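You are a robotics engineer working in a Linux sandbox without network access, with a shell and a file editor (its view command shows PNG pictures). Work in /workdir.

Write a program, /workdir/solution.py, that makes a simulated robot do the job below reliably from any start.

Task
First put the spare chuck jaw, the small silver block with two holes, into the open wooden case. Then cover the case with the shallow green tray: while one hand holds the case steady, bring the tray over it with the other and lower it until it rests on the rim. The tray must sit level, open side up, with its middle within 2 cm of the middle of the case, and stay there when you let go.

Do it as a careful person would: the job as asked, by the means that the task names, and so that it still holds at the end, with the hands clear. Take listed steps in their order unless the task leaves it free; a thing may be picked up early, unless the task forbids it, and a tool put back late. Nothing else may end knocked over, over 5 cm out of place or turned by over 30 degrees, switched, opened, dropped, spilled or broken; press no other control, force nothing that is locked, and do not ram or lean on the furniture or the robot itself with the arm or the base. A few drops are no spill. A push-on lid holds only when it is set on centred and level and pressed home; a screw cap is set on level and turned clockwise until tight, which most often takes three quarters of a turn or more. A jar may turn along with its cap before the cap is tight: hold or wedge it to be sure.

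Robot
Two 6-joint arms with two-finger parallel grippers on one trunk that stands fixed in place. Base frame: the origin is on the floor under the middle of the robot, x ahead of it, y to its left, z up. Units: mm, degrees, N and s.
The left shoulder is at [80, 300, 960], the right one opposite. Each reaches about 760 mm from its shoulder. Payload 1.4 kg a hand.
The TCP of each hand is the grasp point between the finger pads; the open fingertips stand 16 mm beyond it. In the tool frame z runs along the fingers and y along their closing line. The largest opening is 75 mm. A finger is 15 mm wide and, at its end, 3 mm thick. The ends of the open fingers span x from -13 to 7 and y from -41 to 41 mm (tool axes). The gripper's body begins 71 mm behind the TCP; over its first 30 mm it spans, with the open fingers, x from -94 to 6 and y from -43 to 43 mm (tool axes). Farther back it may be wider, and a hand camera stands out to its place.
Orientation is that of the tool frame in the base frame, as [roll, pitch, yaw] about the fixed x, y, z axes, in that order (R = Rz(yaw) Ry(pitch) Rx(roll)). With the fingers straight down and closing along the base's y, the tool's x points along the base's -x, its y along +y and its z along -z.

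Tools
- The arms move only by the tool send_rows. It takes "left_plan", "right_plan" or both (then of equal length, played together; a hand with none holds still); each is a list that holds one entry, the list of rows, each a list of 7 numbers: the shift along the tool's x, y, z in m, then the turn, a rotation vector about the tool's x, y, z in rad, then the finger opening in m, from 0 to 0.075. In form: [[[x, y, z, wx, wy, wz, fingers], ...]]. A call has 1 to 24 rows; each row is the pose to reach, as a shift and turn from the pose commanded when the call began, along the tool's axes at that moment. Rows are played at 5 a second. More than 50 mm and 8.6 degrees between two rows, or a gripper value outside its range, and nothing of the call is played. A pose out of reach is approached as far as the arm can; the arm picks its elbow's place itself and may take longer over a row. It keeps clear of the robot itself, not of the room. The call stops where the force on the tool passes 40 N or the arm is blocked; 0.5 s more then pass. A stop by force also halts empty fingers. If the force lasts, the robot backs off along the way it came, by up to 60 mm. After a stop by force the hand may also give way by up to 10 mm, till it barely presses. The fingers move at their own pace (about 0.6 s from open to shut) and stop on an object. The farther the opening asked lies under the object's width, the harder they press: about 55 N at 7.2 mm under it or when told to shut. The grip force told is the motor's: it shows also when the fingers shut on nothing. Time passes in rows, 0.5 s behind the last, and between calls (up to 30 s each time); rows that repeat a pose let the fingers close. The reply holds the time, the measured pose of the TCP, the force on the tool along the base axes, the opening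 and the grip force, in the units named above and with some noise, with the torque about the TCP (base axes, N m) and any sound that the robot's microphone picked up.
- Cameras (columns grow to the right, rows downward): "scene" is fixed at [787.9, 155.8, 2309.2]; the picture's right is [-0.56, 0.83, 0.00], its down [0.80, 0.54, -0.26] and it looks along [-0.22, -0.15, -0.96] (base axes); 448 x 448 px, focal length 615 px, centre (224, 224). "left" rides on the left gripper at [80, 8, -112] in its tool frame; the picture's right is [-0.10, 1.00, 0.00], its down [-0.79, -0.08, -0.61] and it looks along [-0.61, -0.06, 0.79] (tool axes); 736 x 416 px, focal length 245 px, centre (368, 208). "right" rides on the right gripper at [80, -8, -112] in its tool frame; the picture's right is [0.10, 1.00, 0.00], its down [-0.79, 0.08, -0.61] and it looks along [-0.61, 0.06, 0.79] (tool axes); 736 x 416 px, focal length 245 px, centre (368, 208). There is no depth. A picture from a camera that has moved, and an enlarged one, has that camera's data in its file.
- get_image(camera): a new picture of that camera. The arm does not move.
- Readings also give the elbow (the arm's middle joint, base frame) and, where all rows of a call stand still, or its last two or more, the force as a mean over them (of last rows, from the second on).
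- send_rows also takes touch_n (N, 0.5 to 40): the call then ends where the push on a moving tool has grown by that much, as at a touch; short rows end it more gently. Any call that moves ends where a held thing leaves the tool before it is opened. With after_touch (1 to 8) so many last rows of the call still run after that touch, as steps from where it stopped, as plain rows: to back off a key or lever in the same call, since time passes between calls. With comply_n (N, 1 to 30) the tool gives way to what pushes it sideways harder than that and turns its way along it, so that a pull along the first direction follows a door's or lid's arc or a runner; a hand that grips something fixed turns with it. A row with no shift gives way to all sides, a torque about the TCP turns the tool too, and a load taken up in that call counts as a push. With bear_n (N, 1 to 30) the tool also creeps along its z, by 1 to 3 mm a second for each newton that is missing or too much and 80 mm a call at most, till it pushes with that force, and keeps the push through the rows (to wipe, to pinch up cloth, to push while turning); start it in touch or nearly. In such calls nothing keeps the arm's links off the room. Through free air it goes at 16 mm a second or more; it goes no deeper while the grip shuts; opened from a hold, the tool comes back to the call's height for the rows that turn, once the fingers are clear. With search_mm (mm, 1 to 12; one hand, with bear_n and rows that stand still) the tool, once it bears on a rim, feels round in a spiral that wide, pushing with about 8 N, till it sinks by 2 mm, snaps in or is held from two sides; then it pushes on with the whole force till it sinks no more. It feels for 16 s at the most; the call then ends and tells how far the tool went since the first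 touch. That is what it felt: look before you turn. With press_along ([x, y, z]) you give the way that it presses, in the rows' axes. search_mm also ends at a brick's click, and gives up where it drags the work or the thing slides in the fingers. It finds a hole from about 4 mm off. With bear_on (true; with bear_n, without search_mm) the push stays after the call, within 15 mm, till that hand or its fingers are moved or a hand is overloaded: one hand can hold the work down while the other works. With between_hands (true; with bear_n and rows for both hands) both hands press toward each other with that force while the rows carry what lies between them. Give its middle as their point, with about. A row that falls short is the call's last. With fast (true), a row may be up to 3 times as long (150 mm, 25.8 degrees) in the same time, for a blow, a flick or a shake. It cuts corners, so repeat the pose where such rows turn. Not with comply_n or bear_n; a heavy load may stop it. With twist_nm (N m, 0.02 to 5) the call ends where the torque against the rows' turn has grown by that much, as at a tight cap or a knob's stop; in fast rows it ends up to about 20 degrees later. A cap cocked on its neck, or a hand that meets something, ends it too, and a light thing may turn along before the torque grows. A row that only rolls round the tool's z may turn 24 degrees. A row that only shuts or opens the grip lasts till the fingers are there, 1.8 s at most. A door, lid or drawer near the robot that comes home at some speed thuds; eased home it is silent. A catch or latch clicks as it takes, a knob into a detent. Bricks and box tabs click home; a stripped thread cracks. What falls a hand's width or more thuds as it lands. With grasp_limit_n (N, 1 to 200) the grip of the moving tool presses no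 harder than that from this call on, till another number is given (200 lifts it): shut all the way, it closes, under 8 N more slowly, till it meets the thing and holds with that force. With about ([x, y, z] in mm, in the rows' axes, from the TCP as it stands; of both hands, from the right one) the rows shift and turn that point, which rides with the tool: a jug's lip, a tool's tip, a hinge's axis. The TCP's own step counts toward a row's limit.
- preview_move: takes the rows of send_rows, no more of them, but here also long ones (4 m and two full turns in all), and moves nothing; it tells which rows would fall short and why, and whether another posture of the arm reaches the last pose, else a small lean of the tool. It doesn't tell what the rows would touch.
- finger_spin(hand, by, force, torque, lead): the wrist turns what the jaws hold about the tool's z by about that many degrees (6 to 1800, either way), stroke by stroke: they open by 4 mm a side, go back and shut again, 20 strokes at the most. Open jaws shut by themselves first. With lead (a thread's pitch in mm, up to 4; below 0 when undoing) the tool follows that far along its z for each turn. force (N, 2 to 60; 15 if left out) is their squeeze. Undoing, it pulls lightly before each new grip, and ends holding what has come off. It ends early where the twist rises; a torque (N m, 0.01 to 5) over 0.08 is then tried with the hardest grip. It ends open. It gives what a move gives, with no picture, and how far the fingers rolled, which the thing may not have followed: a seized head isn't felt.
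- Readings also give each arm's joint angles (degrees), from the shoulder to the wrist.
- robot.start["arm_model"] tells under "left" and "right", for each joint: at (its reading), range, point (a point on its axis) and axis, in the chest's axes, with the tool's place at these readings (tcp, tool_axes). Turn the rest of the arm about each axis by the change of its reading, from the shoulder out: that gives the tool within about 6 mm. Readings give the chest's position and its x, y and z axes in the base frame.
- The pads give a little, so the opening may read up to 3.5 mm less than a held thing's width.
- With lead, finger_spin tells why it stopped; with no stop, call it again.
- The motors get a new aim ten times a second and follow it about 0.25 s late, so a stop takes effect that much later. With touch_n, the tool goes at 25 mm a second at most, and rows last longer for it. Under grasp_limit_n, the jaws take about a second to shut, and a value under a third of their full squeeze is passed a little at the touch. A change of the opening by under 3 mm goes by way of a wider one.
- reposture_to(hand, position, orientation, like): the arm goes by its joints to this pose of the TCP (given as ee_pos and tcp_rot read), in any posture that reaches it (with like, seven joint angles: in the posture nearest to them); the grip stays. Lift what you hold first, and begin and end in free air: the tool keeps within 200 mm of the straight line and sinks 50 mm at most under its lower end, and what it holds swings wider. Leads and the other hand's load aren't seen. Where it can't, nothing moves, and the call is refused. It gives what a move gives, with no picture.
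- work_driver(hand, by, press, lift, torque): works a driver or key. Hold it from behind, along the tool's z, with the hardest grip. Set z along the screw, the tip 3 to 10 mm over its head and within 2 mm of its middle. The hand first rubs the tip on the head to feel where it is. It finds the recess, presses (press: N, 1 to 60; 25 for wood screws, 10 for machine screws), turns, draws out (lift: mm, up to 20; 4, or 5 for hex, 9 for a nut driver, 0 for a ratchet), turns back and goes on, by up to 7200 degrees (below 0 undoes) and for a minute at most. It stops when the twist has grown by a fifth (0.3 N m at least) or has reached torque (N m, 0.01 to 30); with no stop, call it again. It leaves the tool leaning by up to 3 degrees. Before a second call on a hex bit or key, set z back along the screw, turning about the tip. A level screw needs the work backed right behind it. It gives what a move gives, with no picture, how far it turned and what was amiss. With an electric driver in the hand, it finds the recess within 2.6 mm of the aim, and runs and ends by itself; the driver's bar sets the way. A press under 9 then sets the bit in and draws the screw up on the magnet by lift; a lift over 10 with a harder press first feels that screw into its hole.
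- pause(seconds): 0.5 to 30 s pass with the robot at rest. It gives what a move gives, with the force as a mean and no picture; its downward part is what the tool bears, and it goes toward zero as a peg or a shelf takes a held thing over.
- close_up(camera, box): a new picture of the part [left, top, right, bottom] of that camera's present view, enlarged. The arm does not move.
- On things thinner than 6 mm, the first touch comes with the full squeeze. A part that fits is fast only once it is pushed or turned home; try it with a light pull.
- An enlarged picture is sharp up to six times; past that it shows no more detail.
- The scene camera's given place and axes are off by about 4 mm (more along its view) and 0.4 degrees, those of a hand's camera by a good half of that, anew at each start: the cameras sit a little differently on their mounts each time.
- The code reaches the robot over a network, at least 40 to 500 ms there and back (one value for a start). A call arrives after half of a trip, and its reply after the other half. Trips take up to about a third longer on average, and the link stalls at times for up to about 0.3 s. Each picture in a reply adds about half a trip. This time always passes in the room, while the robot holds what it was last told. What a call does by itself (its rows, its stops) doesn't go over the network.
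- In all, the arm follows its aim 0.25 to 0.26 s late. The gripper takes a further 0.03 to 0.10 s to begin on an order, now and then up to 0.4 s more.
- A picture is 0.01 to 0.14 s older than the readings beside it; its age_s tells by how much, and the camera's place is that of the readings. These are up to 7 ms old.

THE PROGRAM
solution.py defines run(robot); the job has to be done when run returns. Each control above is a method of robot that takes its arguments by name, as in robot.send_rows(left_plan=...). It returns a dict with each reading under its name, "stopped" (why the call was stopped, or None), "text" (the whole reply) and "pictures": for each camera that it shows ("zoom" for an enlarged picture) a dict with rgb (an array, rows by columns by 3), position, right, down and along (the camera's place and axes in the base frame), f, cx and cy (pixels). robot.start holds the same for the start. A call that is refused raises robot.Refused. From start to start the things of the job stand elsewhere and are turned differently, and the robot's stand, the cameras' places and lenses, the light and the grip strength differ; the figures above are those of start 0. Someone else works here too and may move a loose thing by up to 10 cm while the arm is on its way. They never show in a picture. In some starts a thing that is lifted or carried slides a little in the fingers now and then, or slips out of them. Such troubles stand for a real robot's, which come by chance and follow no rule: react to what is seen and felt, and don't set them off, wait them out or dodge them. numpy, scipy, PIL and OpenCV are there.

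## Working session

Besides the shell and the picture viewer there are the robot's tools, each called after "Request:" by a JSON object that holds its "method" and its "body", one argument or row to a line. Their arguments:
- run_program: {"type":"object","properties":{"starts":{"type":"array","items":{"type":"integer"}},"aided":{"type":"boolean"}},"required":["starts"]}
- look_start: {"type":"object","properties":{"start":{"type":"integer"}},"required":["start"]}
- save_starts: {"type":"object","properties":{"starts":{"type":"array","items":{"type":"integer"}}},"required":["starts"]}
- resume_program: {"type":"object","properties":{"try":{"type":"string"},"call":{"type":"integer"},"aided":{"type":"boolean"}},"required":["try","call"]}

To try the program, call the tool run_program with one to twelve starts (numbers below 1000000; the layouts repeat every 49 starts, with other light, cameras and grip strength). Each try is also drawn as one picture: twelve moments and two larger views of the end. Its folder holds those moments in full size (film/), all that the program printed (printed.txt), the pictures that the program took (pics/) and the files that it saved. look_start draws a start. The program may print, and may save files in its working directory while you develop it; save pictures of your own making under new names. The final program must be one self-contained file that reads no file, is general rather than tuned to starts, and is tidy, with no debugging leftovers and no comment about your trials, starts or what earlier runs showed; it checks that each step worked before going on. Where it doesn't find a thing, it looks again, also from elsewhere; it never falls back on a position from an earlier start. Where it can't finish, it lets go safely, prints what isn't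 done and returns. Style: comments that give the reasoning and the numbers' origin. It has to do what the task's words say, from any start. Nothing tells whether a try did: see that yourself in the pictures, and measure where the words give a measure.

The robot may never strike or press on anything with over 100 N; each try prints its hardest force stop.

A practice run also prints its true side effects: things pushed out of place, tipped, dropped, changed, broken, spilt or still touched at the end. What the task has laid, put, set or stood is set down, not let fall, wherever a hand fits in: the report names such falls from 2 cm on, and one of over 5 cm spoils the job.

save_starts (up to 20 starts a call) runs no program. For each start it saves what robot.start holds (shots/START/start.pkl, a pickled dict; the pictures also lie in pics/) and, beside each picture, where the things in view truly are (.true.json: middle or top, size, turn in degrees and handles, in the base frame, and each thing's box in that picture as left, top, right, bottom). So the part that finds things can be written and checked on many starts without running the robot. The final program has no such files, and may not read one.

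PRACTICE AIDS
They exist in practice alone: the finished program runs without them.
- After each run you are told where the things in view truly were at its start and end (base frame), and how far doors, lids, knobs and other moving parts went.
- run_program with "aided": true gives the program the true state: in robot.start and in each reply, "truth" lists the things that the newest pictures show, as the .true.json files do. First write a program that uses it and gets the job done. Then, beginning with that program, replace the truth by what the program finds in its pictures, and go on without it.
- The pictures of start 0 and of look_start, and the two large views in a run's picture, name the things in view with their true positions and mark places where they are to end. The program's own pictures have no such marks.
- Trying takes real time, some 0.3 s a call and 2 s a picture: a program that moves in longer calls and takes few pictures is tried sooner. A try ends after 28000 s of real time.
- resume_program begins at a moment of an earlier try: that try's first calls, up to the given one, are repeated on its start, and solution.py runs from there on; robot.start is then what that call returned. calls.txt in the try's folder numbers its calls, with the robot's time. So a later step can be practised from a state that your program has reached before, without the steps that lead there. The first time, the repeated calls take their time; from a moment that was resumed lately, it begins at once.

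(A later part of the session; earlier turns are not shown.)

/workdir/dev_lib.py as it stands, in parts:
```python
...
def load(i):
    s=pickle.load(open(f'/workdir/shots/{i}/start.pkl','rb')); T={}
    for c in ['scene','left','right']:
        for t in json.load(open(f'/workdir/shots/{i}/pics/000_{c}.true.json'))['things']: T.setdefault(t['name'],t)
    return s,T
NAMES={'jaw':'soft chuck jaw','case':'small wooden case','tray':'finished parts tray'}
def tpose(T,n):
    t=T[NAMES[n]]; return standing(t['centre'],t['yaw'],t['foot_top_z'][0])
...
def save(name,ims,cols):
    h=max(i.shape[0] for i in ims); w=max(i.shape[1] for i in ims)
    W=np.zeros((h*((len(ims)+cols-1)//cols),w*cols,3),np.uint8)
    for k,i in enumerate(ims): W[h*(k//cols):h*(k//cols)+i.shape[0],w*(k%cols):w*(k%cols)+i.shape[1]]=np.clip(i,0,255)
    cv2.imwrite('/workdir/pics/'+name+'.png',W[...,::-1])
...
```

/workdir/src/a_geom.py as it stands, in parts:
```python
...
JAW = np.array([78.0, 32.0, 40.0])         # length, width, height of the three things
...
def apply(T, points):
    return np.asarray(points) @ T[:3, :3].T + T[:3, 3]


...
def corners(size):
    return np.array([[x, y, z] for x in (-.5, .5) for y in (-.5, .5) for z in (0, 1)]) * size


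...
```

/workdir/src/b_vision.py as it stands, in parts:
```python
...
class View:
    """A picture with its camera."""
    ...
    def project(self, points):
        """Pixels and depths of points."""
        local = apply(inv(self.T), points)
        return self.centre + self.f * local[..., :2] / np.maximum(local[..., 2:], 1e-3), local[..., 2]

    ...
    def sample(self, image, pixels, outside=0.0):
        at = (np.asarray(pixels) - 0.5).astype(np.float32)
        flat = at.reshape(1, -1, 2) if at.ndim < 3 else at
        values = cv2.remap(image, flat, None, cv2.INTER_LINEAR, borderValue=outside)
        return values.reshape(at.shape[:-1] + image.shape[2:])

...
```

```bash
cd /workdir && cat src/e_hand.py
```

```text
# ---------------------------------------------------------------- moving a hand

class Setback(Exception):
    """A step did not work out. The hands let go safely and the job goes on from a new look."""


# The most that a row moves, in mm and degrees; rows are played at five a second.
BRISK, STEADY, GENTLE = (36.0, 7.0), (20.0, 4.5), (5.0, 2.0)
KEEP_OFF = 28.0        # clearance wanted on the way: the arm trails its aim and cuts corners


def paced(curve, pace):
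    """Poses along curve(0 ... 1), evenly spaced for the pace but for a soft start and end."""
    knots = np.linspace(0, 1, 9)
    poses = [curve(t) for t in knots]
    rows = np.cumsum([0] + [max(np.array(gap(a, b)) / pace) + 1e-6 for a, b in zip(poses, poses[1:])])
    steps = np.ones(int(rows[-1] * 1.05 + 2))
    steps[[0, -1]] = 0.5
    return np.array([curve(t) for t in np.interp(np.cumsum(steps) / steps.sum() * rows[-1], rows, knots)])


def straight(A, B, pace):
    return paced(lambda t: blend(A, B, t), pace)


def swivel(A, B, degrees, pace):
    """A straight move that turns about the vertical by so many degrees, which may be the long way round."""
    unturned = pose(B[:3, 3], turn(UP, -degrees) @ B[:3, :3])

    def curve(t):
        T = blend(A, unturned, t)
        return pose(T[:3, 3], turn(UP, t * degrees) @ T[:3, :3])

    return paced(curve, pace)


def joint_ways(hand, A, B, pace):
    """Ways from A to B along which the joints move evenly, so that they are in reach throughout: directly,
    then by way of postures with the arm lifted and drawn in more and more. A way is a list of legs."""
    a, b = joints(hand, A), joints(hand, B)
    lifts = [np.array([0, -up, bend, 0, 0, 0]) for up, bend in
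             ((0, 0), (7, 0), (12, 10), (14, 0), (22, 12), (20, 24), (24, 0), (34, 24))]

    @functools.lru_cache(None)
    def leg(start, end):
        return paced(lambda t: tool_pose(hand, (1 - t) * np.array(start) + t * np.array(end)), pace)

    if np.isnan([a, b]).any():
        return
    for i, j in sorted(itertools.product(range(len(lifts)), repeat=2), key=lambda ij: sum(ij) + max(ij)):
        stops = [tuple(q) for q in (a, a + lifts[i], b + lifts[j], b)]
        yield [leg(start, end) for start, end in zip(stops, stops[1:]) if start != end]


def level_ways(hand, A, B, pace):
    """Ways from A to B that keep a load level: up to B's height, then across, directly or with one bend."""
    R = B[:3, :3] @ A[:3, :3].T
    short = np.degrees(np.arctan2(R[1, 0] - R[0, 1], R[0, 0] + R[1, 1]))
    a, b = np.nan_to_num([joints(hand, A), joints(hand, B)])
    degrees = short + 360 * round((b[0] - a[0] - (b[5] - a[5]) - short) / 360)
    inward = unit((arm_base(hand) - A[:3, 3]) * [1, 1, 0])
    bends = [(0, 0)] + [(r * np.cos(w), r * np.sin(w)) for r in (70, 140) for w in np.arange(8) * np.pi / 4]
    for bend, back, higher in itertools.product(bends, (0, 50, 100), (10, 45)):
        lifted = shifted(A, (B[2, 3] + higher - A[2, 3]) * UP + back * inward)
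        middle = shifted(swivel(lifted, B, degrees, (1e9, 1e9))[0], np.append(bend, 0))
        legs = [straight(A, lifted, pace)]
        if bend == (0, 0):
            yield legs + [swivel(lifted, B, degrees, pace)]
        else:
            yield legs + [swivel(lifted, middle, degrees / 2, pace), swivel(middle, B, degrees / 2, pace)]


def any_ways(hand, A, B, pace):
    return itertools.chain(itertools.islice(level_ways(hand, A, B, pace), 6), joint_ways(hand, A, B, pace))


class Hand:
    """One arm. Poses given to it and by it are true ones, as far as its calibration knows."""

    def __init__(self, robot, name, readings):
        self.robot, self.name, self.readings = robot, name, readings
        self.calibration = Calibration(name)
        self.opening = 75.0     # as ordered
        self.load = None        # what it carries: its size, and its pose in the tool frame
        self.gripped = 0.0      # the opening when it took that up
        self.source = None      # and where it was then
        self.way_out = None     # while it is in close quarters: a pose in the clear, straight from here

    @property
    def read(self):
        R = Rotation.from_euler("xyz", self.readings[self.name + "_tcp_rot"], degrees=True).as_matrix()
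        return pose(self.readings[self.name + "_ee_pos"], R)

    @property
    def T(self):
        return self.calibration.true(self.read)

    @property
    def width(self):
        return max(0.0, float(self.readings[self.name + "_grip_width"]))

    def balls(self, T):
        balls = arm_balls(self.name, T, round(self.width))
        if self.load is None:
            return balls
        size, held = self.load
        return np.concatenate([balls, placed(T @ held, tray_balls() if size is TRAY else box_balls(size, 20.0))], -2)

    def play(self, poses, **options):
        """Go through poses; tells why the robot stopped, if it did. Rows count from where the hand was told
        to be, which it trails by some mm. Counting them from the reading makes up for that."""
        reads = [self.read] + [self.calibration.reading(T) for T in poses]
        for k in range(0, len(poses), 24):
            steps = [inv(reads[k]) @ read for read in reads[k + 1:k + 25]]
            rows = [[*(S[:3, 3] / 1000), *np.radians(rotvec(S[:3, :3])), self.opening / 1000] for S in steps]
            reply = self.robot.send_rows(**{self.name + "_plan": [np.round(rows, 5).tolist()]}, **options)
            self.readings.update(reply)
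            if self.load and self.width < 0.5 * self.gripped:
                self.load = None
                raise Setback(f"what the {self.name} hand carried has slipped out")
            if reply["stopped"]:
                return reply["stopped"]
        return None

    def follow(self, poses):
        stopped = self.play(poses)
        if stopped:
            raise Setback(f"the {self.name} hand was stopped: {stopped}")

    def move(self, T, pace=STEADY):
        self.follow(straight(self.T, T, pace))

    def settle(self, T, within=2.0):
        """Take out what friction and sag leave of a move."""
        for _ in range(4):
            distance, angle = gap(self.T, T)
            if distance < within and angle < within / 2:
                break
            self.move(T)

    def fingers(self, opening, **options):
        self.opening = opening
        self.play([self.T], **options)

    def travel(self, T, blocks, other, ways=joint_ways):
        """Go to T by the first way that keeps off the blocks and the other arm, or else by the best."""
        start, pace = self.T, BRISK if self.load is None else STEADY
        neighbour = other.balls(other.T)

        def margins(poses):
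            balls = self.balls(poses)
            spaces = [block.distance(balls).min(-1) for block in blocks]
            spaces.append(between(arm_balls(self.name, poses, round(self.width))[:, ::3], neighbour[::3]) - 15)
            if self.load:
                spaces.append(box_distance(poses @ self.load[1], self.load[0], neighbour))
            return np.stack(spaces + [slack(joints(self.name, poses)) * 4], -1)

        ends = np.array([start, T])
        at_ends = margins(ends)
        best = (np.inf, None)
        for legs in ways(self.name, start, T, pace):
            poses = np.concatenate(legs)
            # Close to an end no more can be asked for than there is at that end.
            from_ends = np.linalg.norm(poses[:, None, :3, 3] - ends[:, :3, 3], axis=-1)
            wanted = np.minimum((at_ends + 0.15 * from_ends[..., None] - 5).min(1), KEEP_OFF)
            lacks = wanted - margins(poses)
            lack = lacks.max()
            if lack < best[0] - 1:
                best = (lack, legs)
                self.why = (np.unravel_index(lacks.argmax(), lacks.shape), lacks.shape, wanted.flat[lacks.argmax()].round())
            if lack < 2:
                break
        if best[0] > KEEP_OFF - 8:
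            raise Setback(f"the {self.name} hand found no free way")
        self.lack = best[0]
        for leg in best[1]:
            self.follow(leg)

    def approach(self, T):
        """Go to T slowly, in steps that each aim back at the straight line; tells how many mm short of T
        something resisted. Friction hides a light touch in the force, but the soft arm (about 0.5 N a mm)
        shows it by falling behind. Getting under way against friction takes up to 20 mm by itself."""
        way = unit(T[:3, 3] - self.T[:3, 3])
        left = (T[:3, 3] - self.T[:3, 3]) @ way
        behind, wound, limit = 0.0, 0.0, 28.0
        while left > 3 and behind < limit:
            step = min(left, 12.0)
            stopped = self.play(straight(self.T, shifted(T, (step - left) * way), GENTLE), touch_n=20)
            before, left = left, (T[:3, 3] - self.T[:3, 3]) @ way
            missed = step - (before - left)
            if missed < 0.3 * step:
                behind, wound, limit = 0.0, 0.0, 15.0
            else:
                behind, wound = behind + missed, 0.0 if stopped else wound + missed
        if left > 3 and wound:
            # Take the push back, or the hand would spring forward as it opens.
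            self.play(straight(self.T, shifted(self.T, -0.8 * wound * way), STEADY))
        return left

    def grasp(self, T, width, force=200):
        """Come from the stand-off to T and shut the fingers on something this wide."""
        self.way_out = backed(T, STAND_OFF)
        self.settle(self.way_out, 6)
        if self.approach(T) > 8:
            raise Setback(f"the {self.name} hand met something on its way in")
        self.settle(T, 3.5)
        self.fingers(0.0, grasp_limit_n=force)
        # The pads give, so the opening may read up to 3.5 mm less than the width.
        if not max(1.0, width - 4.5) < self.width < width + 3:
            raise Setback(f"the {self.name} hand shut to {self.width:.0f} mm instead of {width:.0f}")

    def lift(self, size, T):
        """Take up the thing at pose T that the fingers have shut on."""
        self.load, self.gripped = (size, inv(self.T) @ T), self.width
        self.source, self.way_out = self.T, None
        self.move(raised(self.T, 32))

    def set_down(self, T):
        """Lower the load, which should come to rest with the hand at T. Tells how far above T it did."""
        return self.approach(raised(T, -28)) - 28

    def release(self, opening):
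        """Let go, and leave by the way out."""
        self.load = None
        if self.opening < opening:
            self.fingers(opening)
        if self.way_out is not None:
            way_out, self.way_out = self.way_out, None
            distance = gap(self.T, way_out)[0]
            self.approach(blend(self.T, way_out, min(1.0, 30 / max(distance, 1))))
            self.move(way_out)
```

```bash
cd /workdir && cat src/f_job.py
```

```text
# ---------------------------------------------------------------- the job

# Until the machines are found: nothing on the bench's front half is higher than the case.
UNKNOWN_ROOM = [Block(standing((1200, 0), 0), (2000, 3000), RIM), Block(standing((1560, 0), 0), (2000, 3000), 1300),
                Block(standing((300, -850), 0), (1200, 400), 1500), ROBOT_BEAM]
JAW_LOW, JAW_HIGH = np.array([230.0, -540.0]), np.array([760.0, 360.0])     # where the jaw is looked for
JAW_LIES = (JAW, JAW[[0, 2, 1]], JAW[[2, 1, 0]])    # its size upright or upside down, on a side, on an end
CENTRED = 14.0         # of the 20 mm allowed between the middles, the rest is kept for the error of measuring


def footprint(T, size, more=30.0):
    """Points all over a thing and a little round it."""
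    x, y = np.meshgrid(*(np.linspace(-half - more, half + more, 6) for half in size[:2] / 2))
    return apply(T, np.vstack([np.stack([x, y, z + 0 * x], -1).reshape(-1, 3) for z in (0, size[2])]))


class Job:
    def __init__(self, robot):
        self.robot = robot
        readings = dict(robot.start)
        self.left, self.right = (Hand(robot, name, readings) for name in SIDE)
        self.hands = {"left": self.left, "right": self.right}
        self.first_picture = robot.start["pictures"]["scene"]
        self.white = {name: View(picture).grey() for name, picture in robot.start["pictures"].items()}
        self.machines = None
        self.at = {}            # poses of what stands free, as the scene camera has them
        self.sizes = {"jaw": JAW, "case": CASE, "tray": TRAY}
        self.jaw_marked = True  # its sockets are on top
        self.jaw_handled = self.jaw_in = False
        self.tray_home = None   # where the tray last stood on the bench

    def other(self, hand):
        return self.left if hand is self.right else self.right

    def blocks(self, *without):
        things = [solid(T, self.sizes[name]) for name, T in self.at.items() if name not in without]
        return (self.machines or UNKNOWN_ROOM) + things

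    def travel(self, hand, T, ways=joint_ways):
        hand.travel(T, self.blocks() + [BENCH_TOP], self.other(hand), ways)

    # ---- looking

    def prepare(self, view, own=None):
        """Set a picture's white and mark the arms in it. A hand is where its own camera expects it."""
        view.white = self.white[own.name if own else "scene"]
        for hand in self.hands.values():
            margin = 2 if hand is own else 8 if hand.calibration.sightings else 14
            view.hide(hand.name, hand.T, hand.width, margin)
            if hand.load and hand.load[0] is not TRAY:
                view.paint(apply(hand.T @ hand.load[1], corners(hand.load[0])), 6, view.hidden)
        return view

    def scene_view(self, points=None):
        """A picture of the scene camera, enlarged to these points if any are given."""
        if points is None:
            return self.prepare(View(self.robot.get_image(camera="scene")["pictures"]["scene"]))
        whole = View(self.first_picture)
        pixels = whole.project(points)[0]
        side = int(np.clip(np.ptp(pixels, axis=0).max(), whole.size.min() / 6, whole.size.min()))
        corner = np.clip((pixels.max(0) + pixels.min(0) - side) / 2, 0, whole.size - side).astype(int)
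        box = [int(v) for v in (*corner, *(corner + side))]
        return self.prepare(View(self.robot.close_up(camera="scene", box=box)["pictures"]["zoom"]))

    def hand_view(self, hand):
        view = View(self.robot.get_image(camera=hand.name)["pictures"][hand.name])
        view.T = hand.T @ inv(hand.read) @ view.T
        return self.prepare(view, hand)

    def sight(self, hand, name, view):
        """Find the case or the tray in a picture of a hand's camera, and learn from it where that hand is.
        False if the thing is not where it is thought to be."""
        learnt = min(len(hand.calibration.sightings), 1)
        sigma, reach, limits = (([15, 15, 15, 5, 5, 5], 56, (40, 12)), ([8, 8, 6, 2, 2, 2], 40, (22, 6)))[learnt]
        fit = fit_outline(view, name, self.at[name], sigma, hand.T[:3, 3], reach)
        step = gap(self.at[name] @ inv(fit.T) @ hand.T, hand.T)
        match = overlap(view, name, fit.T)
        self.last_fit = (fit, *step, match)
        if fit.share < 0.55 or fit.seen < 120 or match < 0.72 or np.any(np.greater(step, limits)):
            return False
        hand.calibration.learn(hand.read, fit)
        return True

    def confirm(self, hand, name):
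        """Just before a hand goes in: is the thing still in its place, to the scene camera and to the hand's?"""
        view, points = self.scene_view(), footprint(self.at[name], self.sizes[name], 0)
        fit = fit_from_afar(view, name, self.at[name], 14)
        stirred = fit.seen > 100 and gap(fit.T, self.at[name])[0] > 12
        self.last_confirm = (view.covers(points), overlap(view, name, self.at[name]), fit.seen, gap(fit.T, self.at[name])[0])
        if stirred or (view.covers(points) > 0.3 and overlap(view, name, self.at[name]) < 0.65):
            raise Setback(f"the {name} has been moved")
        if not self.sight(hand, name, self.hand_view(hand)):
            raise Setback(f"the {hand.name} hand does not see the {name} where it was")

    def look_at(self, hand, point, like=None, leans=(10, 22, 34, 46)):
        """Take a hand's camera to where the things round a point show well, in a posture near that of `like`."""
        towards = np.degrees(np.arctan2(*(point - arm_base(hand.name))[1::-1]))
        poses = []
        for yaw, lean, distance in itertools.product(towards + np.arange(-75, 76, 25), leans, (300, 340)):
            # The fingers hide least of what lies a little beyond their tips, 14 degrees off their direction.
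            R = tool(yaw, lean)
            poses.append(pose(point - R @ (distance * np.array([-0.25, 0, 0.97]) + [80, 0, -112]), R))
        poses, other = np.array(poses), self.other(hand)
        balls = hand.balls(poses)
        merit = grade(reach(hand.name, poses), clearance(balls, self.blocks()) / 55,
                      between(balls[:, ::3], other.balls(other.T)[::3]) / 90)
        if like is None:
            merit -= np.array([180 - tilt(T) for T in poses]) / 200
        else:
            merit -= np.linalg.norm(np.nan_to_num(joints(hand.name, poses) - joints(hand.name, like)), axis=1) / 600
        self.travel(hand, poses[merit.argmax()])

    def calibrate(self, hand, name, like=None):
        self.look_at(hand, apply(self.at[name], self.sizes[name][2] / 2 * UP), like)
        self.confirm(hand, name)

    def park(self, points):
        """Fold the arms to where they hide the least of these points from the scene camera."""
        for hand in self.hands.values():
            choices = [hand.T]
            for swing in SIDE[hand.name] * np.array([45, 20, 70, 0, 95, -20]):
                choices.append(pose(arm_base(hand.name) + turn(UP, swing) @ [250, 0, 80], tool(swing, 25)))
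            costs = []
            for T in choices:
                view = View(self.first_picture)
                view.hide(hand.name, T, 75, 15)
                cramped = max(0, 40 - clearance(hand.balls(T), self.blocks()))
                costs.append(cramped / 50 - view.covers(points) + gap(T, hand.T)[0] / 20000)
            # Staying put is only a choice for a hand that is folded already.
            costs[0] += gap(hand.T, pose(arm_base(hand.name)))[0] > 300
            if np.argmin(costs):
                self.travel(hand, choices[np.argmin(costs)])

    # ---- finding the things

    def find_case(self, view):
        """With the tray on it little of the case shows, and the search starts from where it was."""
        fit = search_box(view, "case")
        if fit and fit.share > 0.6 and overlap(view, "case", fit.T) > 0.7:
            return standing(fit.T[:2, 3], heading(fit.T))
        if "case" in self.at and self.tray_home is not None:
            view = self.scene_view(footprint(self.at["case"], CASE))
            view.hidden |= cv2.dilate((view.colour("tray") > 0).astype(np.uint8), np.ones((7, 7)))
            fit = fit_from_afar(view, "case", self.at["case"])
            if fit.share > 0.6 and overlap(view, "case", fit.T) > 0.6:
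                return standing(fit.T[:2, 3], heading(fit.T))
        return None

    def find_tray(self, view):
        """The tray stands on the bench, or lies on the rim, or has slid off and leans against the case."""
        fit = search_box(view, "tray")
        if fit is None or "case" not in self.at:
            return None
        case = self.at["case"]
        if clearance(placed(fit.T, tray_balls()), [solid(case, CASE)]) > -6:
            self.tray_home = standing(fit.T[:2, 3], heading(fit.T))
            return self.tray_home if fit.share > 0.6 else None
        start = (search_box(view, "tray", RIM) or fit).T
        view = self.scene_view(footprint(start, TRAY, 50))
        fit = fit_from_afar(view, "tray", start)
        if fit.share > 0.75 and abs(apply(inv(case), fit.T[:3, 3])[:2]).max() < CASE[0] / 2:
            return standing(fit.T[:2, 3], heading(fit.T), RIM)
        return None

    def find_jaw(self, view, low=JAW_LOW, high=JAW_HIGH):
        """Search a picture for the jaw, and confirm a find of the scene camera in an enlarged picture."""
        lies = [(JAW, True)] + [(size, False) for size in JAW_LIES] * self.jaw_handled
        best = (0.45, None)
        for size, marked in lies:
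            for score, T in search_jaw(view, low, high, size, marked, keep=4):
                if score < 0.2 or clearance(np.append(T[:3, 3] + 10 * UP, 5)[None], self.blocks("jaw")) < 0:
                    continue
                if view.T[2, 3] > 1500:
                    close = self.scene_view(footprint(T, size, 60))
                    score, T = (search_jaw(close, T[:2, 3] - 25, T[:2, 3] + 25, size, marked, 1.0) or [(0, T)])[0]
                print("jaw candidate", size, marked, round(score, 2), T[:2, 3], round(heading(T)))
                if score > best[0]:
                    best, self.sizes["jaw"], self.jaw_marked = (score, T), size, marked
                    if marked:
                        return T
        return best[1]

    def survey(self):
        """Find all that is needed, with the arms out of the way; what is missed, again from other postures."""
        x, y = np.meshgrid(np.linspace(280, 700, 8), np.linspace(-420, 680, 18))
        bench = np.stack([x, y, 0 * x + BENCH + 40], -1).reshape(-1, 3)
        carried = any(hand.load for hand in self.hands.values())
        for attempt in range(3):
            known = [footprint(T, self.sizes[name]) for name, T in self.at.items()]
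            self.park(np.vstack([bench] + known) if attempt == 0 else bench)
            view = self.scene_view()
            if self.machines is None and (axis := search_machines(view)) is not None:
                self.machines = machine_blocks(axis)
            finders = {"case": self.find_case, "tray": self.find_tray}
            if not self.jaw_in and not carried:
                finders["jaw"] = self.find_jaw
            missed = [] if self.machines else ["machines"]
            for name, finder in finders.items():
                if (T := finder(view)) is None:
                    missed.append(name)
                else:
                    self.at[name] = T
            if missed == ["jaw"]:
                self.at.pop("jaw", None)
                if self.jaw_handled and self.jaw_shows_in_case(view):
                    return
            if not missed:
                return
            hidden = view.sample(view.hidden.astype(np.float32), view.project(bench)[0]) > 0
            if not hidden.any():
                break
            bench = bench[hidden]
        if missed != ["jaw"] or not self.search_by_hand():
            raise Setback("not found: " + ", ".join(missed))

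    def jaw_shows_in_case(self, view):
        """The jaw's smallest face has 1280 mm2; half of that is taken as a sign of it."""
        print("foreign area", foreign_area(view, self.at["case"]))
        self.jaw_in = foreign_area(view, self.at["case"]) > 640
        return self.jaw_in

    def search_by_hand(self):
        """The case's walls and the machines hide parts of the bench from the scene camera: look there."""
        hand, case = self.right, self.at["case"]
        self.calibrate(hand, "case")
        if self.jaw_shows_in_case(self.hand_view(hand)):
            return True
        for xy in (case[:2, 3] - (0, 190), (420, -380), (560, -330), case[:2, 3] + (150, -60)):
            self.look_at(hand, np.append(xy, BENCH + 20))
            if (T := self.find_jaw(self.hand_view(hand), np.array(xy) - 150.0, np.array(xy) + 150.0)) is not None:
                self.at["jaw"] = T
                return True
        return False

    # ---- the jaw

    def take_jaw(self):
        """Pick the jaw up. If the case needs another grasp than its place allowed, stand it elsewhere first."""
        jaw, size = self.at["jaw"], self.sizes["jaw"]
        merit, name, coming, holding, spot = plan_jaw(jaw, size, self.at["case"], self.blocks("jaw", "case"))
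        print("jaw plan", merit, name, spot)
        if merit <= 0:
            raise Setback("there is no room for a hand at the jaw")
        hand = self.hands[name]
        hand.opening = JAW_OPEN
        if not hand.calibration.sightings:
            self.calibrate(hand, "case", jaw @ coming)
        self.travel(hand, backed(jaw @ coming, STAND_OFF))
        view = self.hand_view(hand)
        found = search_jaw(view, jaw[:2, 3] - 25, jaw[:2, 3] + 25, size, self.jaw_marked, 1.0)
        print("hand sees jaw", [(round(s, 2), T[:2, 3], round(heading(T))) for s, T in found], jaw[:2, 3], heading(jaw))
        if not found or found[0][0] < 0.25:
            raise Setback("the jaw has been moved")
        seen = found[0][1]
        jaw = standing(seen[:2, 3], heading(jaw) + (heading(seen) - heading(jaw) + 90) % 180 - 90)
        self.jaw_handled = True
        hand.grasp(jaw @ coming, size[1])
        jaw = hand.T @ inv(holding)
        del self.at["jaw"]
        hand.lift(size, standing(jaw[:2, 3], heading(jaw)))
        if spot is not None:
            self.put_down(hand, spot @ inv(hand.load[1]))
            self.at["jaw"] = spot

    def put_down(self, hand, T):
        """Stand a hand's load on the bench, with the hand at T."""
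        opening = TRAY_OPEN if hand.load[0] is TRAY else JAW_OPEN
        self.travel(hand, raised(T, 35), any_ways)
        hand.way_out = backed(T, STAND_OFF)
        hand.set_down(T)
        hand.release(opening)

    def place_jaw(self, hand):
        """Stand the jaw on the case's floor, and look that it is there."""
        size, held = hand.load[0], inv(hand.load[1])
        merit, place = plan_jaw_place(hand.name, held, size, self.at["case"], self.blocks("case"))
        if merit <= 0:
            self.put_down(hand, hand.source)
            raise Setback("the case cannot be reached with this grasp")
        above = raised(place @ held, RIM + OVER_RIM - place[2, 3])
        self.travel(hand, above, any_ways)
        self.confirm(hand, "case")
        hand.settle(above, 6)
        hand.way_out = above
        height = hand.set_down(place @ held)
        print("jaw rests", height)
        if not -20 < height < 25:
            hand.move(above)
            raise Setback("the jaw did not come to rest on the case's floor")
        hand.release(size[1] + JAW_LOOSE - JAW[1])
        if not self.jaw_shows_in_case(self.hand_view(hand)):
            raise Setback("the jaw does not show in the case")

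    def put_jaw_in(self):
        if "jaw" in self.at:
            self.take_jaw()
        for hand in self.hands.values():
            if hand.load:
                self.place_jaw(hand)

    # ---- the tray

    def take_tray(self, grasp):
        hand, tray = self.left, self.at["tray"]
        self.travel(hand, backed(tray @ grasp, STAND_OFF))
        self.confirm(hand, "tray")
        hand.grasp(tray @ grasp, TRAY_WALL)
        del self.at["tray"]
        hand.lift(TRAY, tray)
        self.measure_tray_in_hand()

    def measure_tray_in_hand(self):
        """The tray may turn or slide between the pads; the hand's camera tells how it lies now."""
        hand = self.left
        fit = fit_outline(self.hand_view(hand), "tray", hand.T @ hand.load[1], [4, 4, 4, 6, 6, 6], hand.T[:3, 3], 56)
        print("in hand", fit.share, fit.seen, difference(hand.T @ hand.load[1], fit.T), tilt(fit.T))
        if fit.share < 0.6:
            raise Setback("the tray does not show in the hand")
        hand.load = (TRAY, inv(hand.T) @ fit.T)

    def tray_error(self):
        """How far to the side the scene camera has the carried tray from where the hand thinks it is."""
        tray = self.left.T @ self.left.load[1]
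        fit = fit_from_afar(self.scene_view(footprint(tray, TRAY, 40)), "tray", tray)
        print("scene sees tray", fit.share, fit.seen, difference(tray, fit.T))
        return (fit.T - tray)[:3, 3] * (fit.share > 0.6 and fit.seen > 150)

    def cover_case(self):
        left, right, case = self.left, self.right, self.at["case"]
        merit, grasp, final, hold = plan_cover(self.at["tray"], case, self.machines)
        print("cover plan", merit, heading(final))
        if merit <= 0:
            raise Setback("the hands cannot reach both the case and the tray")
        left.opening, right.opening = TRAY_OPEN, CASE_OPEN
        if not right.calibration.sightings:
            self.calibrate(right, "case", case @ hold)
        self.calibrate(left, "case", final @ grasp)
        self.calibrate(left, "tray", self.at["tray"] @ grasp)

        self.travel(right, backed(case @ hold, STAND_OFF))
        self.confirm(right, "case")
        # A hard pinch would tip the case to suit the fingers; 20 N on two pads is well over its weight.
        right.grasp(case @ hold, CASE_WALL, force=20)
        self.take_tray(grasp)

        # The holding hand's body overhangs the tray's place, so the tray comes down a little to the other side.
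        away = final[:3, 1] * np.sign(final[:3, 1] @ (final[:3, 3] - right.T[:3, 3]))
        self.travel(left, shifted(final, OVER_RIM * UP + 20 * away) @ inv(left.load[1]), level_ways)
        goal = shifted(final, 3 * away)
        self.measure_tray_in_hand()
        error = self.tray_error()
        for _ in range(3):
            T = shifted(goal, -error) @ inv(left.load[1])
            left.way_out = raised(T, OVER_RIM)
            left.settle(raised(T, 18), 4)
            height = left.set_down(T)
            error = self.tray_error()
            miss = np.linalg.norm(((left.T @ left.load[1] - goal)[:3, 3] + error)[:2])
            print("tray rests", height, "miss", miss)
            if abs(height) < 14 and miss < 8:
                break
            left.move(raised(left.T, 26))
            self.measure_tray_in_hand()
        else:
            raise Setback("the tray does not come to rest in the middle of the rim")
        left.way_out = backed(left.T, STAND_OFF)
        self.at["tray"] = final
        left.release(TRAY_OPEN)
        right.release(CASE_LOOSE)

    def take_tray_off(self):
        """The tray lies on the case, but not as it should: stand it back on the bench for a new try."""
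        raise Setback("take off")

    # ---- the whole

    def tray_offset(self):
        """Distance between the middles if the tray lies on the rim, else None."""
        if "tray" in self.at and self.at["tray"][2, 3] == RIM:
            return np.linalg.norm((self.at["tray"] - self.at["case"])[:2, 3])
        return None

    def next_step(self):
        """Look, and do what is next. True when nothing is left to do."""
        self.survey()
        offset = self.tray_offset()
        if self.jaw_in and offset is not None and offset < CENTRED:
            print(f"Done: the jaw is in the case and the tray rests on the rim, {offset:.0f} mm from the middle.")
            return True
        if self.at["tray"] is not self.tray_home:
            self.take_tray_off()
        elif self.jaw_in:
            self.cover_case()
        else:
            self.put_jaw_in()
        return False

    def recover(self, final=False):
        """After a setback: stand the tray back where it was, and get the hands out. The jaw may stay in hand."""
        for hand in self.hands.values():
            try:
                if hand.load and hand.way_out is not None:
                    way_out, hand.way_out = hand.way_out, None
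                    hand.move(way_out)
                if hand.load and (final or hand.load[0] is TRAY):
                    self.put_down(hand, hand.source)
            except (Setback, self.robot.Refused) as setback:
                print(f"Setback: {setback}.")
                if hand.load:
                    hand.approach(raised(hand.T, -250))
                    hand.way_out = backed(hand.T, STAND_OFF)
                    hand.load = None
            if not hand.load:
                hand.release(hand.width + 14 if hand.opening == 0 else 0)


def run(robot):
    job = Job(robot)
    # The hands start with their tips below the case's rim, perhaps right beside it.
    for hand in job.hands.values():
        hand.move(raised(hand.T, 70), BRISK)
    for _ in range(12):
        try:
            if job.next_step():
                return
        except (Setback, robot.Refused) as setback:
            print(f"Setback: {setback}.")
            job.recover()
    job.recover(final=True)
    print("Not done:", "the tray is not on the case." if job.jaw_in else "the jaw is not in the case, nor the tray on it.")
```

```bash
cd /workdir && cat dbg/z_debug.py; cat dev_lib.py dev_t8.py dev_t13.py dev_sheet.py
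```

```text
# ======== debug only
np.set_printoptions(precision=1, suppress=True, linewidth=170)
_NAMES = {'jaw': 'soft chuck jaw', 'case': 'small wooden case', 'tray': 'finished parts tray'}
_print = print
def _log(*a):
    with open('log.txt', 'a') as f: _print(*a, file=f)
def print(*a):
    _log(*a)
    if any(k in str(a[0]) for k in ('Setback', 'Not done', 'Done')): _print(*a)
_play = Hand.play
def _dplay(self, poses, **o):
    r = '?'
    try:
        r = _play(self, poses, **o)
    finally:
        R = self.readings
        _log(f"  t{R['time']:.1f} {self.name[0]} n{len(poses)} {'T' if 'touch_n' in o else ''} at {self.T[:3,3]} err {difference(self.T, poses[-1])} F {np.array(R[self.name+'_force'])} w {self.width:.1f} {(R['stopped'] or '')[:130]}", [l[:100] for l in R['text'].split('\n') if 'sound' in l.lower() or 'short' in l.lower() or 'heard' in l.lower()] or '')
    return r
Hand.play = _dplay
_travel = Hand.travel
def _dtravel(self, T, *a, **k):
    import time; t0 = time.process_time()
    try: _travel(self, T, *a, **k)
    finally: _log(f"  travel {self.name} lack {getattr(self,'lack',0):.0f} {[[int(x) for x in w] if np.ndim(w) else int(w) for w in getattr(self,'why',[])]} cpu {time.process_time()-t0:.1f}")
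Hand.travel = _dtravel
_sight = Job.sight
def _dsight(self, hand, name, view):
    r = _sight(self, hand, name, view); f, d, a, m = self.last_fit
    _log(f"  sight {hand.name} {name} {r} share {f.share:.2f} seen {f.seen:.0f} d {d:.1f} a {a:.1f} match {m:.2f} cal {hand.calibration.error(hand.read)}")
    return r
Job.sight = _dsight
_confirm = Job.confirm
def _dconfirm(self, hand, name):
    try: _confirm(self, hand, name)
    finally: _log("  confirm %s covers %.2f overlap %.2f seen %.0f shift %.1f" % (name, *self.last_confirm))
Job.confirm = _dconfirm
_survey = Job.survey
def _dsurvey(self, *a):
    try: _survey(self, *a)
    finally: _log("  survey", {n: (T[:3, 3].round().tolist(), round(heading(T))) for n, T in self.at.items()})
Job.survey = _dsurvey
_prepare = Job.prepare
_count = [0]
def _dprepare(self, view, own=None):
    import pickle
    v = _prepare(self, view, own); _count[0] += 1
    pickle.dump(dict(T=v.T, f=v.f, centre=v.centre, white=v.white, hidden=np.packbits(v.hidden), at=self.at, own=own and own.name, hands={n: (h.T, h.width, h.load) for n, h in self.hands.items()}), open(f'v{_count[0]:02d}.pkl', 'wb'))
    for t in _last.get('truth') or []:
        for n, full in _NAMES.items():
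            if t['name'] == full:
                for h in self.hands.values():
                    if h.load and (h.load[0] is TRAY) == (n == 'tray') and n != 'case':
                        E = h.T @ h.load[1]
                        _log(f"  truth {n} centre {t['centre']} yaw {t['yaw']} tilt {t['tilt']} | est {apply(E, h.load[0][2]/2*UP)} yaw {heading(E):.1f} tilt {tilt(E):.1f}")
    return v
Job.prepare = _dprepare
_last = {}
class _Spy:
    def __init__(self, robot): self._r = robot
    def __getattr__(self, k):
        a = getattr(self._r, k)
        if k not in ('get_image', 'close_up'): return a
        def f(**kw):
            r = a(**kw); _last['truth'] = r.get('truth'); return r
        return f
_run = run
def run(robot):
    _run(_Spy(robot))
import glob,pickle,json,numpy as np
np.set_printoptions(precision=1,suppress=True,linewidth=170)
for f in sorted(glob.glob('/workdir/src/*.py')): exec(compile(open(f).read(),f,'exec'))
def load(i):
    s=pickle.load(open(f'/workdir/shots/{i}/start.pkl','rb')); T={}
    for c in ['scene','left','right']:
        for t in json.load(open(f'/workdir/shots/{i}/pics/000_{c}.true.json'))['things']: T.setdefault(t['name'],t)
    return s,T
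NAMES={'jaw':'soft chuck jaw','case':'small wooden case','tray':'finished parts tray'}
def tpose(T,n):
    t=T[NAMES[n]]; return standing(t['centre'],t['yaw'],t['foot_top_z'][0])
def rpose(r,h): return pose(r[h+'_ee_pos'],Rotation.from_euler('xyz',r[h+'_tcp_rot'],degrees=True).as_matrix())
def save(name,ims,cols):
    h=max(i.shape[0] for i in ims); w=max(i.shape[1] for i in ims)
    W=np.zeros((h*((len(ims)+cols-1)//cols),w*cols,3),np.uint8)
    for k,i in enumerate(ims): W[h*(k//cols):h*(k//cols)+i.shape[0],w*(k%cols):w*(k%cols)+i.shape[1]]=np.clip(i,0,255)
    cv2.imwrite('/workdir/pics/'+name+'.png',W[...,::-1])
def draw(v,name,T,im=None,c=(255,0,0)):
    im=v.rgb.copy() if im is None else im
    pts=outline(name,T,v.T[:3,3])[0]; px,d=v.project(apply(T,pts))
    for u in px[d>20]:
        if abs(u).max()<2000: cv2.circle(im,(int(u[0]),int(u[1])),1,c,-1)
    return im
def anchor(T):
    if 'deburrer switch' in T: return np.array(T['deburrer switch']['centre'][:2])+[92,0]
    if 'deburring cone' in T: return np.array(T['deburring cone']['centre'][:2])
    return np.array(T['gauge slide']['centre'][:2])+[52,-295]
def pic(path):
    j=json.load(open(path.replace('.png','.json'))); j=dict(j); j['rgb']=cv2.imread(path)[...,::-1].copy(); return j
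from dev_lib import *
import time
def lean(G): return np.degrees(np.arctan2(-(G[:2,2]@unit(G[:2,0])),-G[2,2]))
for i in range(49):
    s,T=load(i); B=machine_blocks(anchor(T)); jaw,case,tray=[tpose(T,n) for n in ('jaw','case','tray')]
    t0=time.time(); m,h,g,g2,spot=plan_jaw(jaw,JAW,case,B+[solid(tray,TRAY)]); t1=time.time()
    o=f'{i:2d} jaw {m:.2f} '; m0=m
    if h: o+=f'{h[0]} lean {lean(g):3.0f} tw {gap(g,g2)[1]:3.0f} x {g[0,3]:3.0f} {"" if spot is None else spot[:2,3]}'
    m,g,c,hd=plan_cover(tray,case,B); o+=f' | cover {m:.2f} '
    if g is not None:
        o+=f"{'near' if (tray@g)[0,3]<tray[0,3] else 'far '} lean {lean(g):3.0f} off {abs(g[0,3]):.0f} turn {(heading(c)-heading(tray)+180)%360-180:4.0f} rel {(heading(c)-heading(case))%90:3.0f} hl {lean(hd):3.0f} slk {reach('left',tray@g,50)*12:3.0f} {reach('left',c@g,30)*12:3.0f} {reach('right',case@hd,45)*12:3.0f} bes {solid(c,TRAY,8).distance(arm_balls('right',case@hd,11.)).min():.0f} und {clearance(placed(c,tray_balls()),B):.0f} ap {between(arm_balls('left',c@g,20.),arm_balls('right',case@hd,24.)):.0f}"
    if m0<0.7 or m<1.1 or i<3: print(o,f'{t1-t0:.1f}s')
from dev_lib import *
s,T=load(9); B=machine_blocks(anchor(T)); jaw,case,tray=[tpose(T,n) for n in ('jaw','case','tray')]
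m,h,g,g2,spot=plan_jaw(jaw,JAW,case,B+[solid(tray,TRAY)]); print(m,h,gap(g,g2)); H=jaw@g; print(H, joints(h,H))
for up in (0,27,52):
    balls=arm_balls(h,backed(H,up),58.); print(up,[round(b.distance(balls).min()) for b in B+[solid(case,CASE),solid(jaw,JAW)]])
import sys
from PIL import Image
# usage: out cols scale files...
out=sys.argv[1]; cols=int(sys.argv[2]); sc=float(sys.argv[3]); ims=[Image.open(f).convert('RGB') for f in sys.argv[4:]]
ims=[i.resize((int(i.width*sc),int(i.height*sc)),Image.LANCZOS) if sc!=1 else i for i in ims]
w=max(i.width for i in ims); h=max(i.height for i in ims)
W=Image.new('RGB',(w*cols,h*((len(ims)+cols-1)//cols)))
for k,i in enumerate(ims): W.paste(i,(w*(k%cols),h*(k//cols)))
W.save(out)
```

```bash
cd /workdir && time python3 dev_t8.py
```

```text
 0 jaw 0.82 r lean  28 tw   0 x  12  | cover 1.12 near lean  28 off 0 turn -115 rel  42 hl  44 slk  17  13  23 bes 11 und 22 ap 108 0.9s
 1 jaw 1.05 r lean  20 tw   0 x   0  | cover 1.17 near lean  28 off 0 turn  -55 rel  56 hl  52 slk  15  11  35 bes 13 und 18 ap 93 0.5s
 2 jaw 0.98 r lean  28 tw   0 x   0  | cover 1.02 near lean  35 off 25 turn -125 rel  61 hl  52 slk  16  13  26 bes 12 und 22 ap 110 0.5s
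 3 jaw 0.37 r lean  -0 tw  13 x -12  | cover 1.26 near lean  28 off 0 turn  -35 rel  56 hl  52 slk  20  13  18 bes 13 und 72 ap 104 0.5s
 4 jaw 0.53 l lean  28 tw  26 x   0  | cover 1.22 near lean  20 off 0 turn -135 rel  53 hl  52 slk  31  15  36 bes 13 und 17 ap 82 1.2s
 6 jaw 0.82 l lean  28 tw  13 x   0  | cover 1.01 near lean  20 off 0 turn -150 rel  30 hl  52 slk  23  17  31 bes 12 und 11 ap 111 0.9s
 7 jaw 1.05 r lean  20 tw   0 x   0  | cover 1.05 near lean  35 off 0 turn -175 rel  50 hl  44 slk  27  14  29 bes 11 und 87 ap 85 0.4s
 9 jaw 0.49 r lean  20 tw  26 x  12  | cover 1.26 near lean  10 off 0 turn -110 rel  57 hl  52 slk  25  23  24 bes 13 und 20 ap 113 0.3s
11 jaw 1.05 r lean  20 tw   0 x   0  | cover 0.73 near lean  35 off 25 turn -115 rel  63 hl  52 slk  14   9  18 bes 11 und 48 ap 109 0.3s
19 jaw 0.66 r lean  35 tw   0 x  12  | cover 1.26 far  lean  10 off 0 turn   55 rel  33 hl  52 slk  13  12  32 bes 13 und 53 ap 112 0.5s
21 jaw 0.42 r lean  42 tw   0 x  12  | cover 1.21 near lean  35 off 0 turn -130 rel  54 hl  52 slk  24  18  23 bes 13 und 70 ap 113 0.4s
23 jaw 0.66 r lean  35 tw  13 x   0  | cover 1.25 near lean  10 off 0 turn -135 rel  33 hl  52 slk  30  14  29 bes 13 und 70 ap 112 0.6s
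28 jaw 0.78 r lean  10 tw   0 x   0 [441. -91.] | cover 0.88 near lean  10 off 0 turn -130 rel  54 hl  52 slk  35  14  31 bes 13 und 5 ap 81 0.9s
29 jaw 0.82 l lean  28 tw  13 x   0  | cover 1.04 near lean  20 off 0 turn -140 rel  27 hl  52 slk  23  16  37 bes 11 und 16 ap 109 1.7s
30 jaw 0.14 r lean  42 tw  13 x -12  | cover 1.23 near lean  20 off 0 turn -140 rel  57 hl  52 slk  28  22  26 bes 13 und 44 ap 80 0.3s
31 jaw 0.98 r lean  28 tw   0 x   0  | cover 0.29 near lean  35 off 25 turn  -95 rel  63 hl  52 slk   5   4  30 bes 11 und 19 ap 109 0.5s
34 jaw 0.34 r lean  42 tw  26 x   0 [464. -67.] | cover 1.22 near lean  20 off 0 turn -135 rel  54 hl  52 slk  28  12  38 bes 13 und 31 ap 83 0.6s
36 jaw 0.66 l lean  35 tw   0 x -12  | cover 0.85 near lean  28 off 0 turn -125 rel  55 hl  52 slk  33  13  31 bes 13 und 5 ap 103 0.6s
37 jaw 0.37 r lean  35 tw   0 x   0  | cover 1.21 near lean  35 off 0 turn -125 rel  58 hl  52 slk  16  21  22 bes 13 und 68 ap 112 0.3s
44 jaw 0.41 r lean  35 tw  26 x   0  | cover 1.17 far  lean  35 off 0 turn   60 rel  60 hl  52 slk  17  13  18 bes 12 und 36 ap 111 0.3s
45 jaw 0.65 r lean  28 tw  26 x   0  | cover 1.24 near lean  20 off 0 turn -125 rel  54 hl  52 slk  30  26  28 bes 13 und 25 ap 114 0.4s
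46 jaw 1.05 r lean  20 tw   0 x   0  | cover 0.98 near lean  28 off 0 turn -120 rel  48 hl  44 slk  32  14  27 bes 12 und 10 ap 108 0.3s
47 jaw 0.75 r lean  20 tw   0 x   0 [444. -62.] | cover 0.85 near lean  28 off 0 turn -125 rel  55 hl  52 slk  26  13  32 bes 13 und 5 ap 104 0.6s
real	0m32.996s
user	0m31.027s
sys	0m1.866s
```

```bash
cd /workdir && cat > dev_t14.py <<'E'
from dev_lib import *
ims=[]
for i in (3,9,21,30,34,37,44,31,4):
    s,T=load(i); v=View(s['pictures']['scene'])
    # top-down rectified
    x,y=np.meshgrid(np.arange(900,150,-1.8),np.arange(560,-560,-1.8),indexing='ij')
    im=v.sample(v.rgb,v.project(np.stack([x,y,0*x+845],-1))[0]).copy()
    t=T[NAMES['jaw']]; c=T[NAMES['case']]
    cv2.putText(im,f"{i} jaw {t['centre'][0]:.0f},{t['centre'][1]:.0f} y{t['yaw']:.0f}",(5,20),0,0.6,(255,0,0),2)
    p=apply(tpose(T,'jaw'),corners(JAW)[[0,2,6,4]]); cv2.polylines(im,[np.stack([(560-p[:,1])/1.8,(900-p[:,0])/1.8],1).astype(np.int32)],True,(255,0,0),1)
    ims.append(im)
save('tight',ims,3)
E
python3 dev_t14.py
```

```text
(no output)
```

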